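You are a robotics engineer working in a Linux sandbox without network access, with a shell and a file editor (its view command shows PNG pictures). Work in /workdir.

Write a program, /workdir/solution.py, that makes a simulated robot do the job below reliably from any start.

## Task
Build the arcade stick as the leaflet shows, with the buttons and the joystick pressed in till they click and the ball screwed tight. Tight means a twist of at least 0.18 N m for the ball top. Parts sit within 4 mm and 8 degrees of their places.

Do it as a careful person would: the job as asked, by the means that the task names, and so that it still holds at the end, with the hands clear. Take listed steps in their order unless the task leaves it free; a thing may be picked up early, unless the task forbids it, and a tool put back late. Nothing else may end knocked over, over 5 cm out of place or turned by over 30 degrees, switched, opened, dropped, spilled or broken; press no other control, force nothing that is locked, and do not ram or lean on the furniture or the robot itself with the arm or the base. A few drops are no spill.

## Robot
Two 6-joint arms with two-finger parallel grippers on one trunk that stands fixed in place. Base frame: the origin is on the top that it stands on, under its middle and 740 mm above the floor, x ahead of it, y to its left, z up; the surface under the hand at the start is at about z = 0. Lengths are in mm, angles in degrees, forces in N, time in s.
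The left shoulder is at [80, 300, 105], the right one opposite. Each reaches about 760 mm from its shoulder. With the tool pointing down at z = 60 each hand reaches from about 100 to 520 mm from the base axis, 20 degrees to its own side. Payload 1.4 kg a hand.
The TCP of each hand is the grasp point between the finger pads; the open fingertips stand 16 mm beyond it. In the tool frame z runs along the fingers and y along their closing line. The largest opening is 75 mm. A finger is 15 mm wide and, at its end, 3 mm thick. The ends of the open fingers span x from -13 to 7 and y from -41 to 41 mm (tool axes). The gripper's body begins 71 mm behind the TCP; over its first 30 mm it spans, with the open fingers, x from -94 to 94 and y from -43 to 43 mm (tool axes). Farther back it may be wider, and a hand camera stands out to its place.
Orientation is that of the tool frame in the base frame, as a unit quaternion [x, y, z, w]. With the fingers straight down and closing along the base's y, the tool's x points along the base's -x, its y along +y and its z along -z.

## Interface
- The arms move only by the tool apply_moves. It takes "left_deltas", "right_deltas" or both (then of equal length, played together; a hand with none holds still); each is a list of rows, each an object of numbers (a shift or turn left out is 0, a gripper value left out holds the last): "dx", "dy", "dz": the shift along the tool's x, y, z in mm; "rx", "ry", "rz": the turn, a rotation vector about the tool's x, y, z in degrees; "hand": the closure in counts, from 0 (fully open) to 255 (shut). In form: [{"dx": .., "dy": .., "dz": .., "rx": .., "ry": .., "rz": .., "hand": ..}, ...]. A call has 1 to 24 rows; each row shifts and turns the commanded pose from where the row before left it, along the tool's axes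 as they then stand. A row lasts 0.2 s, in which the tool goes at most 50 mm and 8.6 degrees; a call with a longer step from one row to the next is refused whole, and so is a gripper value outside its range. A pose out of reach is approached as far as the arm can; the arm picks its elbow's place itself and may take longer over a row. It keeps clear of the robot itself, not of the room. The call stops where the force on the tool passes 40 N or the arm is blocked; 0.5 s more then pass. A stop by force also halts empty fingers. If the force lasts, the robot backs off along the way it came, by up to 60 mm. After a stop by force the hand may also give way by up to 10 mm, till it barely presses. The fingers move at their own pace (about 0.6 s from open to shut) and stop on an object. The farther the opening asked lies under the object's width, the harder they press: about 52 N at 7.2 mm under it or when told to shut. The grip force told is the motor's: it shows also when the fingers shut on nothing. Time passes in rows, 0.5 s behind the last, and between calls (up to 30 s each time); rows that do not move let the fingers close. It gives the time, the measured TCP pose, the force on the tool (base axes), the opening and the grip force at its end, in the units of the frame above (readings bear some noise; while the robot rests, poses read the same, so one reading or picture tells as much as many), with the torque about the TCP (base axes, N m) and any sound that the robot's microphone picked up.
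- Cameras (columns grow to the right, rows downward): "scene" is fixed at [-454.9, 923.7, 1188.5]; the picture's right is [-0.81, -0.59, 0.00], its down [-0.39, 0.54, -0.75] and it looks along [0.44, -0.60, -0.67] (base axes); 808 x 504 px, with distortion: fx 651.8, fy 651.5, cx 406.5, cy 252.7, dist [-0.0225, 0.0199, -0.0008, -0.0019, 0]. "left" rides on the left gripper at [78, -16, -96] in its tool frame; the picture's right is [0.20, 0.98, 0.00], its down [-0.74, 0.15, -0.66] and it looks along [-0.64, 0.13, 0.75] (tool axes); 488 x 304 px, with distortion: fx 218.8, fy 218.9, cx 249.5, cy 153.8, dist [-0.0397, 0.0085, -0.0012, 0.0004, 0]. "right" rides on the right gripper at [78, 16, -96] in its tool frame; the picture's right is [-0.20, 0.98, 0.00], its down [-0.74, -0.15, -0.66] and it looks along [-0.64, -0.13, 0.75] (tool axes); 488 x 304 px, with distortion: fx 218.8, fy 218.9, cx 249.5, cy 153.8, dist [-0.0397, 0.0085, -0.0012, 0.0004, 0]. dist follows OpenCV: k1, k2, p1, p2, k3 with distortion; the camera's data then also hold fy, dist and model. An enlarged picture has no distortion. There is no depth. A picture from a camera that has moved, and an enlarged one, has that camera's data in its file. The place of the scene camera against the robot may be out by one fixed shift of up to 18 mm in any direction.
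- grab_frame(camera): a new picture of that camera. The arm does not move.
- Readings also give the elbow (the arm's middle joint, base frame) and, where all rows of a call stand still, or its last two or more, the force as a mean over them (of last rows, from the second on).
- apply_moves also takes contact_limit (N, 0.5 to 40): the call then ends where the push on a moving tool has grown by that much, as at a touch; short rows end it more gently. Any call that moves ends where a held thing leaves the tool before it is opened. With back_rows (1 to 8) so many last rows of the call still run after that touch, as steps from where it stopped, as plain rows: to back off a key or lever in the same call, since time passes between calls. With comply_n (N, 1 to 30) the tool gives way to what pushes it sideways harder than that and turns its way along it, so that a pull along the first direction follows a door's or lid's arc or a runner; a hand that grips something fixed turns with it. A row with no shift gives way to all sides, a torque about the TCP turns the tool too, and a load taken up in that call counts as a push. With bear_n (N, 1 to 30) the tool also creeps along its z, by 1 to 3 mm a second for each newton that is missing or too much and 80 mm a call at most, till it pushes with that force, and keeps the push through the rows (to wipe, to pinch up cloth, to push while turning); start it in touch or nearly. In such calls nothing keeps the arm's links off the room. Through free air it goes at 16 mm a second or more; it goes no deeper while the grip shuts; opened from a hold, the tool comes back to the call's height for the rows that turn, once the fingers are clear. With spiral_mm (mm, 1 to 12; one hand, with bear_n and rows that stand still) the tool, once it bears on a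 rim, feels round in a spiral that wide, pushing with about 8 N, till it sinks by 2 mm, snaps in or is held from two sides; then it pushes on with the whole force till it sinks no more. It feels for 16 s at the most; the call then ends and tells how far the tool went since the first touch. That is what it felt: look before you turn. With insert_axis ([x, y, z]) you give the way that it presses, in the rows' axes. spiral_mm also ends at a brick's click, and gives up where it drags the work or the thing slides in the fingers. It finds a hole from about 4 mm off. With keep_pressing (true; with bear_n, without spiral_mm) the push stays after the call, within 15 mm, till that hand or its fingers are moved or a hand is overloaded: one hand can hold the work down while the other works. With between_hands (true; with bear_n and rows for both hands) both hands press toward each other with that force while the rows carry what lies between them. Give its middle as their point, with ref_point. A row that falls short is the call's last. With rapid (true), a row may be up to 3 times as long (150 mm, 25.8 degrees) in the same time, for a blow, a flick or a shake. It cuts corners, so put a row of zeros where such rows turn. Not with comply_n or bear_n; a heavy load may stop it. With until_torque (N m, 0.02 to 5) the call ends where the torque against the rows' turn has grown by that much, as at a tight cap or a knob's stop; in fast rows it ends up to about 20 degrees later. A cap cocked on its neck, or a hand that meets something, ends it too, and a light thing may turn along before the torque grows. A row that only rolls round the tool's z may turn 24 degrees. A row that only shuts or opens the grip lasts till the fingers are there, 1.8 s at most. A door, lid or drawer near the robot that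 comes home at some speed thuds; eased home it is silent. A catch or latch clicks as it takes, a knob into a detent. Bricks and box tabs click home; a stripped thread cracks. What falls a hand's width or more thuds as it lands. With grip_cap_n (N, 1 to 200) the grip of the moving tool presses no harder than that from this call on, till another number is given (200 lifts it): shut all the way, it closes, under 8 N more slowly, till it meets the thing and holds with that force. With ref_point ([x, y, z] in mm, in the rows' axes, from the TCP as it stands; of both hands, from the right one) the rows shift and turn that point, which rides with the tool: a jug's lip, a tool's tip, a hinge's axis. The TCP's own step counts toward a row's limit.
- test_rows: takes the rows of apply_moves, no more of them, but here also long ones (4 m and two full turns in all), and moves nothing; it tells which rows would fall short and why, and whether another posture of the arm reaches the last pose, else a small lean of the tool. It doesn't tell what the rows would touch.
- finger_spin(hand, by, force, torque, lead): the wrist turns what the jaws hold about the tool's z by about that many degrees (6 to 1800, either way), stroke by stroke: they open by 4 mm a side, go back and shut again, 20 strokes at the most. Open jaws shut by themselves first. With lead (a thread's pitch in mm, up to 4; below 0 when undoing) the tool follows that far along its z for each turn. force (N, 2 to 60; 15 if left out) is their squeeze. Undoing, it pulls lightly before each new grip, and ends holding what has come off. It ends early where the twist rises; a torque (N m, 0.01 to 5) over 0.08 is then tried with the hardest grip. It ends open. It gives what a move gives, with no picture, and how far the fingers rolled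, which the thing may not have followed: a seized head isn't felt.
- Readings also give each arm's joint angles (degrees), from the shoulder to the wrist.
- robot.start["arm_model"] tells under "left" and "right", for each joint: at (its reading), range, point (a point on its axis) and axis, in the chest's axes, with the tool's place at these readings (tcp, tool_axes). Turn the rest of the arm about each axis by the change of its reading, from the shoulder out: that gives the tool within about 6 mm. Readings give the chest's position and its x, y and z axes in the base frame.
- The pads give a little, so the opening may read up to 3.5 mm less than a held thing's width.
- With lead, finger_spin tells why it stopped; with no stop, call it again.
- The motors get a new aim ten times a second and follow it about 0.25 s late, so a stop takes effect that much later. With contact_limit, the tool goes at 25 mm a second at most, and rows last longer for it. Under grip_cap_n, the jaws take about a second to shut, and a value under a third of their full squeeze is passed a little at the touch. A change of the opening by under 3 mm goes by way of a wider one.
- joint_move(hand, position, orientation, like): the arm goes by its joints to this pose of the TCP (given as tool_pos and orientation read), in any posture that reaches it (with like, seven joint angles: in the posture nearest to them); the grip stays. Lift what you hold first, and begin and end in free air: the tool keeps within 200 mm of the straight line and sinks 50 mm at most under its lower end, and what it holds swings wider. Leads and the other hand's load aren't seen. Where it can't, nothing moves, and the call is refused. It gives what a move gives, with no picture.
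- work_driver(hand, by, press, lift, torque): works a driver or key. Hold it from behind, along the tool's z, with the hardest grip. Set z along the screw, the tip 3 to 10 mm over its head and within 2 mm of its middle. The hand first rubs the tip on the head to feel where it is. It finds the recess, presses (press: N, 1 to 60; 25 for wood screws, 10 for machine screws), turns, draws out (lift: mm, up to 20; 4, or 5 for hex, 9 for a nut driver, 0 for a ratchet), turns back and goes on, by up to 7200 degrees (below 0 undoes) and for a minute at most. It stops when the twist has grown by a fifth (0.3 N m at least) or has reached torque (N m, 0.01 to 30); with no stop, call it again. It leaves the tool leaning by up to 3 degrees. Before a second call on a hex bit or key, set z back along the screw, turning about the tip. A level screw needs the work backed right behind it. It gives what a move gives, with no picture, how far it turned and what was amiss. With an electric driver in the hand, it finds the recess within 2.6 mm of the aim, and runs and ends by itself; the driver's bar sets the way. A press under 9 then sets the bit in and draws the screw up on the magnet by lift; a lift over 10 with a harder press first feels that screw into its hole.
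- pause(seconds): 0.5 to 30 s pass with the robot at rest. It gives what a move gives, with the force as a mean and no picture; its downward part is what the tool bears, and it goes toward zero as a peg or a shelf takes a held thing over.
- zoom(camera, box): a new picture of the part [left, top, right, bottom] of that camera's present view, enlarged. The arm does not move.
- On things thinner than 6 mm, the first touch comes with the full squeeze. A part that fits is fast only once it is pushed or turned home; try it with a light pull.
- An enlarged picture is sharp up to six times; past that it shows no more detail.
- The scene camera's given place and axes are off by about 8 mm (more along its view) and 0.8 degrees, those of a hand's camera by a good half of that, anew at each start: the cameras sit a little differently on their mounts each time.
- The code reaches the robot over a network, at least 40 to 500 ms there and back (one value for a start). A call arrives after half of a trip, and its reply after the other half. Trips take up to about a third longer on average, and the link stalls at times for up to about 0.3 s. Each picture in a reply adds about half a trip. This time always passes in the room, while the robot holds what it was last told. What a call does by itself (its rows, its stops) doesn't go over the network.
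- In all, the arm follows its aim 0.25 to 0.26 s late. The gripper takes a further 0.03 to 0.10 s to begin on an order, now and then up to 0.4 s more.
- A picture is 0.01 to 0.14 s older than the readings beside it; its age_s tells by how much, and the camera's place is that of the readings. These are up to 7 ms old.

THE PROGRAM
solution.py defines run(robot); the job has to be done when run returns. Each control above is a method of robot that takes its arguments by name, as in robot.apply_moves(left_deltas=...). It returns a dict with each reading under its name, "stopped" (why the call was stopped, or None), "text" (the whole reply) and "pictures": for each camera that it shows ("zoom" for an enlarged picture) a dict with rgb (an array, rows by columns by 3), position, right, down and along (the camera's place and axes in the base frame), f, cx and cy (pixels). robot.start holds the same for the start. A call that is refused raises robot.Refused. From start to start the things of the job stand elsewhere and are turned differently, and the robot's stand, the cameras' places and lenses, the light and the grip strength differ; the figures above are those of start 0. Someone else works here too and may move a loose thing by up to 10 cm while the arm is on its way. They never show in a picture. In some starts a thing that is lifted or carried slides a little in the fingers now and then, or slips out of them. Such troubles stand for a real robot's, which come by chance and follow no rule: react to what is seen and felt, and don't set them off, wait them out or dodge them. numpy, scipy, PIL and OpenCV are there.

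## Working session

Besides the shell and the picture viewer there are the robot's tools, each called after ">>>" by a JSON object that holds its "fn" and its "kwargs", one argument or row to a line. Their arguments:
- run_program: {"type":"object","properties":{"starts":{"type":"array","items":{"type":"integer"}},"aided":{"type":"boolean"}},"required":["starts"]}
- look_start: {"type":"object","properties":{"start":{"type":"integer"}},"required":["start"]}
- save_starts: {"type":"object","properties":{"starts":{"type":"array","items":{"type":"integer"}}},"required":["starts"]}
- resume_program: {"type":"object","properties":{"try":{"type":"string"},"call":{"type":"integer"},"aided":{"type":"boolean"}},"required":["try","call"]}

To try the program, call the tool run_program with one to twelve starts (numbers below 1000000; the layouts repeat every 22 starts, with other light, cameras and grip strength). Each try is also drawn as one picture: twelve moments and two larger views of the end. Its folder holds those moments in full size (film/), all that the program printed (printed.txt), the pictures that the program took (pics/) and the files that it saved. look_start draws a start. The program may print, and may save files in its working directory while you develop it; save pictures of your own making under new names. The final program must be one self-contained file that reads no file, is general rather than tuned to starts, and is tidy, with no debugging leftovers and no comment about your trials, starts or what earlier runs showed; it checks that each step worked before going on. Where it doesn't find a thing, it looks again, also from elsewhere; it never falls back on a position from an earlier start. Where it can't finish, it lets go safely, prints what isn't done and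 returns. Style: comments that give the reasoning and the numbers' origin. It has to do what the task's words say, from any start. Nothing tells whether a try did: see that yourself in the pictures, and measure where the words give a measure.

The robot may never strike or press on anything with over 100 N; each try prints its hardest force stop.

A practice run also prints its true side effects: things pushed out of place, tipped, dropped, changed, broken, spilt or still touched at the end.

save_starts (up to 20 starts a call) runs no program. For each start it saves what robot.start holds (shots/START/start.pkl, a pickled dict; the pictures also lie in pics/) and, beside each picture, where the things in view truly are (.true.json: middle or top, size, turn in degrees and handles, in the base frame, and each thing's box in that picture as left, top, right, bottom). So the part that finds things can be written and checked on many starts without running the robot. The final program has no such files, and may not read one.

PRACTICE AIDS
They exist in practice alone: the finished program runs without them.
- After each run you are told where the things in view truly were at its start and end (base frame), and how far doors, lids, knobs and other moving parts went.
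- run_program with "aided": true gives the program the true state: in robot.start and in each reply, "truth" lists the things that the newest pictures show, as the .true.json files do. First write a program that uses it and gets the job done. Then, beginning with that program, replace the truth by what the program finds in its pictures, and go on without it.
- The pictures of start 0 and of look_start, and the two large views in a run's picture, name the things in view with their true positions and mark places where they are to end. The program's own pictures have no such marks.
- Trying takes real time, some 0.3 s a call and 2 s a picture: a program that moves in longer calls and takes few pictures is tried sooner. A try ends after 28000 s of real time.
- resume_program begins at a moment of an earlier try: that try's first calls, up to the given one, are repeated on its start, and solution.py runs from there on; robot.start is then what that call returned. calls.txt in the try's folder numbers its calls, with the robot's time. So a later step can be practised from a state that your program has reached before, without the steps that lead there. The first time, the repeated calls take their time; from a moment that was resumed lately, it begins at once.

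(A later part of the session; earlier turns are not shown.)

View /workdir/tmp/a.png

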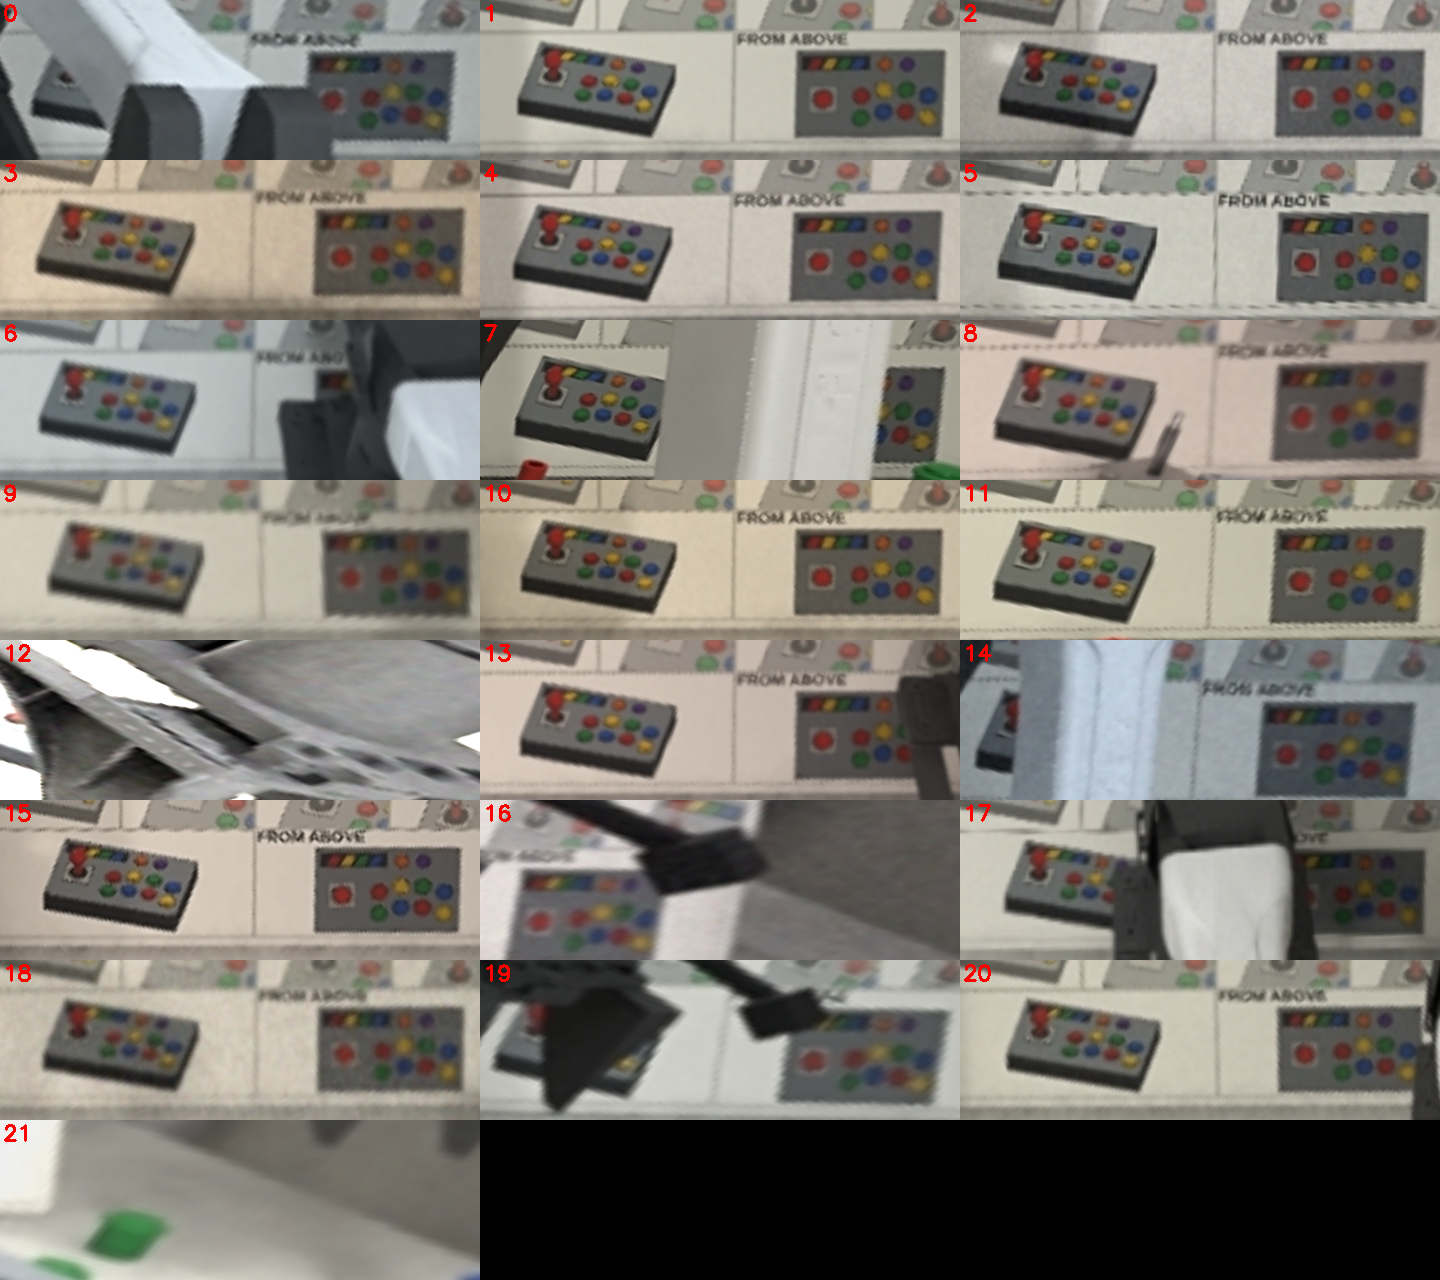

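View /workdir/tmp/ref.png

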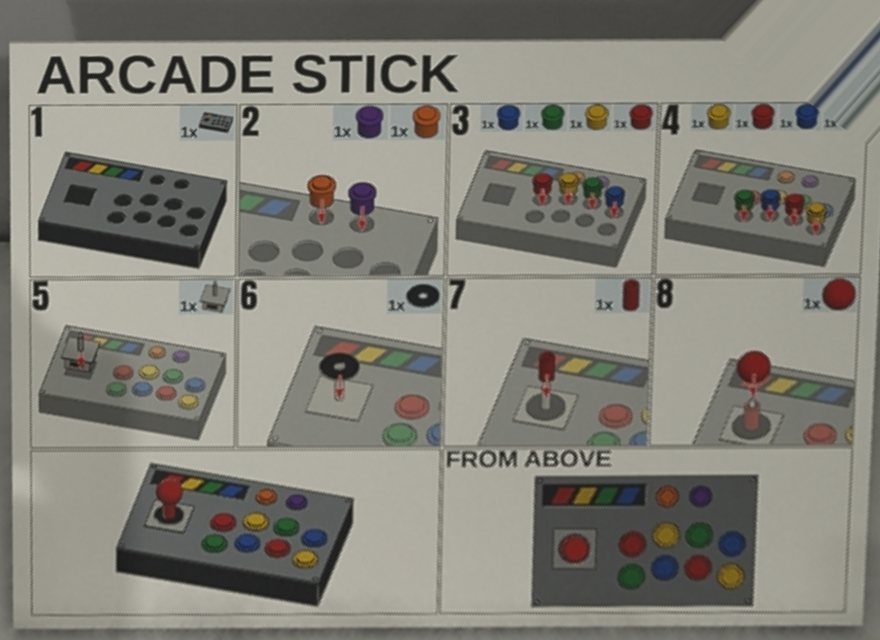

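```bash
cd /workdir; ls; ls dev tmp runs | head -120; cat dev/kin0.py
```

```text
dev
pics
runs
shots
solution.py
start0
tmp
dev:
e1.py
e2.py
kin0.py
vis0.py

runs:
002_start1
004_start1
005_start11
005_start7
005_start8
006_start1
007_start1
007_start10
007_start15
008_start7
009_start7

tmp:
a.png
a1.py
a2.py
a3.py
a4.py
a5.py
a6.py
a7.py
a8.py
a9.py
b.png
casem.py
f.pkl
lay.png
lay.py
m.py
mont.py
pnp.pkl
pnp2.pkl
ref.png
scenes0.png
scenes1.png
scenes2.png
scenes3.png
scenes4.png
import numpy as np, cv2, pickle, time
from scipy.spatial.transform import Rotation as Rot

def rotvec(v): return cv2.Rodrigues(np.asarray(v,float))[0]
def logrot(R): return Rot.from_matrix(R).as_rotvec()
def pose(R=None,p=None):
    T=np.eye(4)
    if R is not None: T[:3,:3]=R
    if p is not None: T[:3,3]=p
    return T
def inv(T): return pose(T[:3,:3].T,-T[:3,:3].T@T[:3,3])
def ortho(M):
    u,_,v=np.linalg.svd(M); return u@v
J6=[0,1,3,4,5,6]
class Kin:
    def __init__(s,start,side):
        m=start['arm_model'][side]; c=np.array(start['chest position'])
        s.q0=np.radians(np.array(m['at'])[J6]); s.lim=np.radians(np.array(m['range'])[J6])
        s.pt=np.array(m['point'])[J6]+c; a=np.array(m['axis'])[J6]; s.ax=a/np.linalg.norm(a,axis=1)[:,None]
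        s.T0=pose(ortho(np.array(m['tool_axes']).T),np.array(m['tcp'])+c)
    def fk(s,q,jac=False):
        T=np.eye(4); A=np.zeros((6,3)); P=np.zeros((6,3))
        for i in range(6):
            A[i]=T[:3,:3]@s.ax[i]; P[i]=T[:3,:3]@s.pt[i]+T[:3,3]
            R=rotvec(s.ax[i]*(q[i]-s.q0[i])); T=T@pose(R,s.pt[i]-R@s.pt[i])
        T=T@s.T0
        if not jac: return T
        return T,np.vstack([np.cross(A,T[:3,3]-P).T,A.T])
    def ik(s,T,q):
        q=np.array(q,float)
        for _ in range(40):
            F,J=s.fk(q,True); e=np.r_[T[:3,3]-F[:3,3],200*logrot(T[:3,:3]@F[:3,:3].T)]
            if np.abs(e).max()<1e-3: return q
            J[3:]*=200; d=np.linalg.solve(J.T@J+4*np.eye(6),J.T@e); q+=d*min(1,.4/np.abs(d).max())
        return None
def tool(yaw,pitch=0,roll=0):
    # yaw: heading of the tool's -x; pitch>0: fingers point outward
    return rotvec([0,0,np.radians(yaw)])@rotvec([0,-np.radians(pitch),0])@rotvec([np.radians(roll),0,0])@np.diag([-1.,1,-1])
class Log:
    def __init__(s,robot): s.r=robot; s.start=robot.start; s.Refused=robot.Refused; s.calls=[]; s.tag=None
    def __getattr__(s,n):
        def f(**k):
            r=getattr(s.r,n)(**k); s.calls.append((n,k,r,s.tag)); return r
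        return f
    def save(s): pickle.dump((s.start,s.calls),open('log.pkl','wb'))
class Arm0:
    def __init__(s,robot,side):
        s.robot=robot; s.side=side; s.k=Kin(robot.start,side); s.qc=s.k.q0.copy(); s.read(robot.start)
    def read(s,r):
        s.r=r; s.q=np.radians(np.array(r[s.side+'_joint angles'])[J6])
        s.T=pose(Rot.from_quat(r[s.side+'_orientation']).as_matrix(),r[s.side+'_tool_pos']); return r
    def sync(s,q):
        T=s.k.fk(q); s.qc=q.copy(); s.robot.tag=dict(side=s.side,qc=q.copy())
        return s.read(s.robot.joint_move(hand=s.side,position=T[:3,3].tolist(),orientation=Rot.from_matrix(T[:3,:3]).as_quat().tolist()))
    def path(s,qs,hand=None,**kw):
        rows=[]; q=s.qc
        for q1 in qs:
            n=1
            while True:
                Ts=[s.k.fk(q+(q1-q)*i/n) for i in range(n+1)]
                D=[inv(a)@b for a,b in zip(Ts,Ts[1:])]
                if all(np.linalg.norm(d[:3,3])<48 and np.linalg.norm(logrot(d[:3,:3]))<np.radians(8.3) for d in D): break
                n+=1
            for d in D: rows.append(dict(zip(('dx','dy','dz','rx','ry','rz'),np.r_[d[:3,3],np.degrees(logrot(d[:3,:3]))].tolist())))
            q=q1
        if hand is not None: rows[0]['hand']=hand
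        s.robot.tag=dict(side=s.side,qc=q.copy(),qprev=s.qc.copy()); s.qc=q.copy()
        for i in range(0,len(rows),24):
            r=s.read(s.robot.apply_moves(**{s.side+'_deltas':rows[i:i+24]},**kw))
            if r['stopped']: print('STOP',r['stopped']); break
        return r
```

```bash
cd /workdir; cat dev/vis0.py; cat tmp/a4.py
```

```text
from kin0 import *
class View:
    def __init__(s,p):
        s.rgb=p['rgb']; s.h,s.w=s.rgb.shape[:2]
        s.T=pose(ortho(np.column_stack([p['right'],p['down'],p['along']])),p['position'])
        s.K=np.array([[p['f'],0,p['cx']],[0,p.get('fy',p['f']),p['cy']],[0,0,1]]); s.f=p['f']
        s.dist=np.array(p.get('dist',np.zeros(5)),float)
        im=cv2.GaussianBlur(s.rgb.astype(np.float32),(0,0),.7); s.im=im
        s.grey=im.mean(2); s.val=im.max(2)
    def proj(s,P,T=None):
        T=s.T if T is None else T
        C=(np.asarray(P,float)-T[:3,3])@T[:3,:3]; z=np.maximum(C[...,2],1); x=C[...,0]/z; y=C[...,1]/z
        k1,k2,p1,p2,_=s.dist; r=np.minimum(x*x+y*y,3); g=1+k1*r+k2*r*r
        return np.stack([s.K[0,2]+s.K[0,0]*(x*g+2*p1*x*y+p2*(r+2*x*x)),s.K[1,2]+s.K[1,1]*(y*g+p1*(r+2*y*y)+2*p2*x*y)],-1)
    def rays(s,uv,T=None):
        T=s.T if T is None else T
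        n=cv2.undistortPoints(np.asarray(uv,float).reshape(-1,1,2),s.K,s.dist).reshape(-1,2)
        return np.c_[n,np.ones(len(n))]@T[:3,:3].T
    def onplane(s,uv,z,T=None):
        T=s.T if T is None else T
        d=s.rays(uv,T); return T[:3,3]+d*((z-T[2,3])/np.minimum(d[:,2],-1e-3))[:,None]
def samp(im,uv):
    uv=np.asarray(uv,np.float32); sh=uv.shape[:-1]; uv=uv.reshape(sh[0],-1,2)
    o=cv2.remap(im,uv[...,0],uv[...,1],cv2.INTER_LINEAR,borderMode=cv2.BORDER_REPLICATE)
    return o.reshape(sh+im.shape[2:])
HOLES=[(26,60,12.1),(68,60,12.1),(-16,-4,15.1),(26,8,15.1),(68,8,15.1),(110,-4,15.1),(-16,-48,15.1),(26,-36,15.1),(68,-36,15.1),(110,-48,15.1)]
def circ(x,y,r,n):
    a=np.arange(n)*2*np.pi/n; N=np.c_[np.cos(a),np.sin(a),0*a]; return np.array([x,y,0])+r*N,N
def poly(c,step):
    P=[];N=[]; c=np.array(c,float)
    for a,b in zip(c,np.roll(c,-1,0)):
        L=np.linalg.norm(b-a); n=max(2,int(L/step)); t=(2+(L-4)*(np.arange(n)+.5)/n)/L
        P.append(a+np.outer(t,b-a)); N.append(np.tile([(b-a)[1]/L,-(b-a)[0]/L],(n,1)))
    P=np.vstack(P);N=np.vstack(N); return np.c_[P,0*P[:,0]],np.c_[N,0*P[:,0]]
def rect(x,y,w,h): return [(x-w/2,y-h/2),(x+w/2,y-h/2),(x+w/2,y+h/2),(x-w/2,y+h/2)]
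def case_edges(eye,G):
    # eye in the case frame; returns P,N(outward),sign(+1: brighter outside), id
    out=[]
    for i,(x,y,r) in enumerate(G['holes']): out.append((*circ(x,y,r,32),1,i,True))
    out.append((*poly(rect(*G['sq']),4),1,10,True))
    out.append((*poly(rect(*G['strip']),5),1,11,False))
    for j,x in enumerate(G['px']):
        y=G['py'];w=G['pw']/2;h=G['ph']/2;k=G['pk']
        out.append((*poly([(x-w-k,y-h),(x+w-k,y-h),(x+w+k,y+h),(x-w+k,y+h)],4),-1,12+j,False))
    P=np.vstack([o[0] for o in out]);N=np.vstack([o[1] for o in out])
    S,I,H=[np.concatenate([np.full(len(o[0]),o[k]) for o in out]) for k in (2,3,4)]
    far=H&(((eye-P)*N).sum(1)<0)
    return P,N,S,I,far
G0=dict(holes=HOLES,sq=(-89,-10,45.1,45.1),strip=(-66,62.1,130,30.2),px=[-105.6,-78.2,-50.9,-23.6],py=62.1,pw=19.8,ph=21,pk=5.2,t=3)
def find_edges(im,uv,n,sign,L):
    t=np.arange(-L-1,L+1.01,.5); pr=samp(im,uv[:,None]+n[:,None]*t[None,:,None])
    g=(pr[:,2:]-pr[:,:-2])*sign[:,None]; t=t[1:-1]
    sc=g*np.exp(-.5*(t/L)**2); sc[:,1:-1]*=(g[:,1:-1]>=g[:,2:])&(g[:,1:-1]>=g[:,:-2]); sc[:,[0,-1]]=-1e9
    j=sc.argmax(1); i=np.arange(len(uv)); a,b,c=g[i,j-1],g[i,j],g[i,j+1]
    return t[j]+.5*np.clip(.5*(a-c)/np.minimum(a-2*b+c,-1e-6),-.5,.5),np.where(sc[i,j]>0,b,0)
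def step(T,x): return T@pose(rotvec(x[3:6]),x[:3])
def refine(v,T,G=G0,Ls=(8,5,3,2,2),mask=None):
    b=0
    for L in Ls:
        P,N,S,I,far=case_edges(T[:3,3],G); P=P.copy(); P[far,2]-=G['t']
        uv=v.proj(P,T); tn=v.proj(P+np.cross([0,0,1],N)*.1,T)-uv; n=np.c_[tn[:,1],-tn[:,0]]; n/=np.linalg.norm(n,axis=1)[:,None]+1e-9
        n*=np.sign(((v.proj(P+N*.1,T)-uv)*n).sum(1))[:,None]
        ok=(uv>3).all(1)&(uv<[v.w-4,v.h-4]).all(1)&(((P-T[:3,3])@T[:3,2])>20)
        if mask is not None: ok&=samp(mask,uv[:,None])[:,0]<.5
        if ok.sum()<30: return None
        P,S,I,far,uv,n=P[ok],S[ok],I[ok],far[ok],uv[ok],n[ok]
        d,g=find_edges(v.val,uv,n,S,L); good=g>3; tgt=uv+n*d[:,None]
        for it in range(4):
            u0=v.proj(P,T); r=((tgt-u0)*n).sum(1)-b*S
            eps=np.array([.05]*3+[2e-4]*3)
            J=np.column_stack([((v.proj(P,step(T,np.eye(6)[k]*eps[k]))-u0)*n).sum(1)/eps[k] for k in range(6)]+[S])
            w=good/(1+(r/(L/6))**2)*np.where(far,.3,1)
            A=J.T@(J*w[:,None])+np.diag([1e-4]*3+[1]*3+[1]); x=np.linalg.solve(A,J.T@(w*r)); T=step(T,x); b+=x[6]
    inl=good&(np.abs(r)<.8)
    return dict(T=T,b=b,n=inl.sum(),frac=inl.mean(),rms=np.sqrt((r[inl]**2).mean()) if inl.any() else 9,A=A,P=P,I=I,far=far,tgt=tgt,nrm=n,S=S,inl=inl,r=r)
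def coarse(v,T0,mask=None):
    # try small turns of the camera; score: dark inside the holes against their rings
    best=[]
    C=np.array([[x,y,0] for x,y,r in HOLES]+[[-99,-20,0],[-79,0,0],[-99,0,0],[-79,-20,0]],float); rr=np.array([r+5 for x,y,r in HOLES]+[0]*4)
    ring=np.array([[[np.cos(a),np.sin(a),0] for a in np.arange(6)*np.pi/3]])*rr[:,None,None]+C[:,None]
    for k in range(4):
        sg=np.sign(C[10+k,:2]-[-89,-10]); ring[10+k]=C[10+k]+np.array([[sg[0]*18,0,0],[0,sg[1]*18,0],[sg[0]*18,sg[1]*18,0]]*2)
    lg=np.log(cv2.GaussianBlur(v.val,(0,0),1.5)+5)
    g=np.mgrid[-36:37:3,-36:37:3].reshape(2,-1).T.astype(float)
    for roll in (-6,-3,0,3,6):
      for dz in (-12,0,12):
        T=step(T0,np.array([0,0,dz,0,0,np.radians(roll)])); u=v.proj(C,T); w=v.proj(ring,T)
        U=u[None]+g[:,None]; W=w[None]+g[:,None,None]
        c=np.clip(samp(lg,W).min(2)-samp(lg,U),-.2,.7)*((U>0)&(U<[v.w,v.h])).all(2)
        sc=c.sum(1)-.0002*(g**2).sum(1); j=sc.argmax(); best.append((sc[j],step(T,np.array([0,0,0,g[j,1]/v.f,-g[j,0]/v.f,0]))))
    best.sort(key=lambda b:-b[0]); return [b[1] for b in best[:4]]
import sys; sys.path.insert(0,'dev')
from vis0 import *
from scipy.optimize import least_squares
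np.set_printoptions(precision=2,suppress=True,linewidth=220)
out=pickle.load(open('tmp/pnp2.pkl','rb'))
def grav(k,q):
    # torque about each joint of unit-ish masses along the arm
    T=np.eye(4);Ts=[];A=[];P=[]
    for i in range(6):
        A.append(T[:3,:3]@k.ax[i]);P.append(T[:3,:3]@k.pt[i]+T[:3,3]); R=rotvec(k.ax[i]*(q[i]-k.q0[i])); T=T@pose(R,k.pt[i]-R@k.pt[i])
    F=T@k.T0
    ms=[(2,1.3,(P[1]+P[2])/2),(3,1.0,(P[2]+P[3])/2),(4,.45,P[4]),(5,.4,P[5]),(6,.7,F[:3,:3]@[-38,0,-110]+F[:3,3])]
    return np.array([sum(A[j]@np.cross((c-P[j])/1000,[0,0,-9.81*m]) for n,m,c in ms if n>j) for j in range(6)])
for s in out:
  st,C,D=out[s]
  for side in('right','left'):
    k=Kin(st,side); E=[d for d in D if d['side']==side and d['x']['n']>300]
    Xs=[]
    for d in E:
        d['qq']=k.ik(d['Tm'],np.radians(d['q'])); Xs.append(inv(d['Tm'])@d['Tc'])
    X0=pose(ortho(np.mean([x[:3,:3] for x in Xs],0)),np.mean([x[:3,3] for x in Xs],0))
    for d in E:
        d['qq']=k.ik(d['Tc']@inv(X0),d['qq']); d['g']=grav(k,d['qq']); d['lag']=d['tag']['qc']-d['qq']
    def res(p,raw=False):
        o=[]
        for d in E:
            sg=np.sign(d['tag']['qc']-d['tag']['qprev'])
            q=d['qq']+np.radians(p[:6]+p[15:21]*d['g']+p[21:27]*sg)
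            T=inv(step(C,np.r_[p[12:14],0,0,0,np.radians(p[14])]))@step(k.fk(q)@X0,np.r_[p[6:9],np.radians(p[9:12])])
            Tm=d['x']['T']; e=inv(Tm)@T; tip=np.array([0,0,137.])
            if raw: o.append(np.r_[(T[:3,:3]@tip+T[:3,3])-(Tm[:3,:3]@tip+Tm[:3,3]),np.degrees(logrot(T[:3,:3]@Tm[:3,:3].T))])
            else: o.append(np.r_[(e[:3,:3]@tip+e[:3,3]-tip)/.5,np.degrees(logrot(e[:3,:3]))/.15])
        return np.array(o) if raw else np.r_[np.ravel(o),p/sig]
    print(s,side,len(E),X0[:3,3])
    for mode in range(3):
        sig=np.r_[[3]*6,[6]*3,[.6]*3,.4,.4,.4,[1 if mode>0 else 1e-4]*6,[.5 if mode>1 else 1e-4]*6]
        r=least_squares(res,np.zeros(27),x_scale=sig); p=r.x
        print('  rms',res(p,True).std(0),'dq',p[:6],'X',p[6:12],'\n       case',p[12:15],'sag',p[15:21],'bl',p[21:])
print(np.array([d['g'] for d in E]).mean(0),np.array([d['g'] for d in E]).std(0))
```

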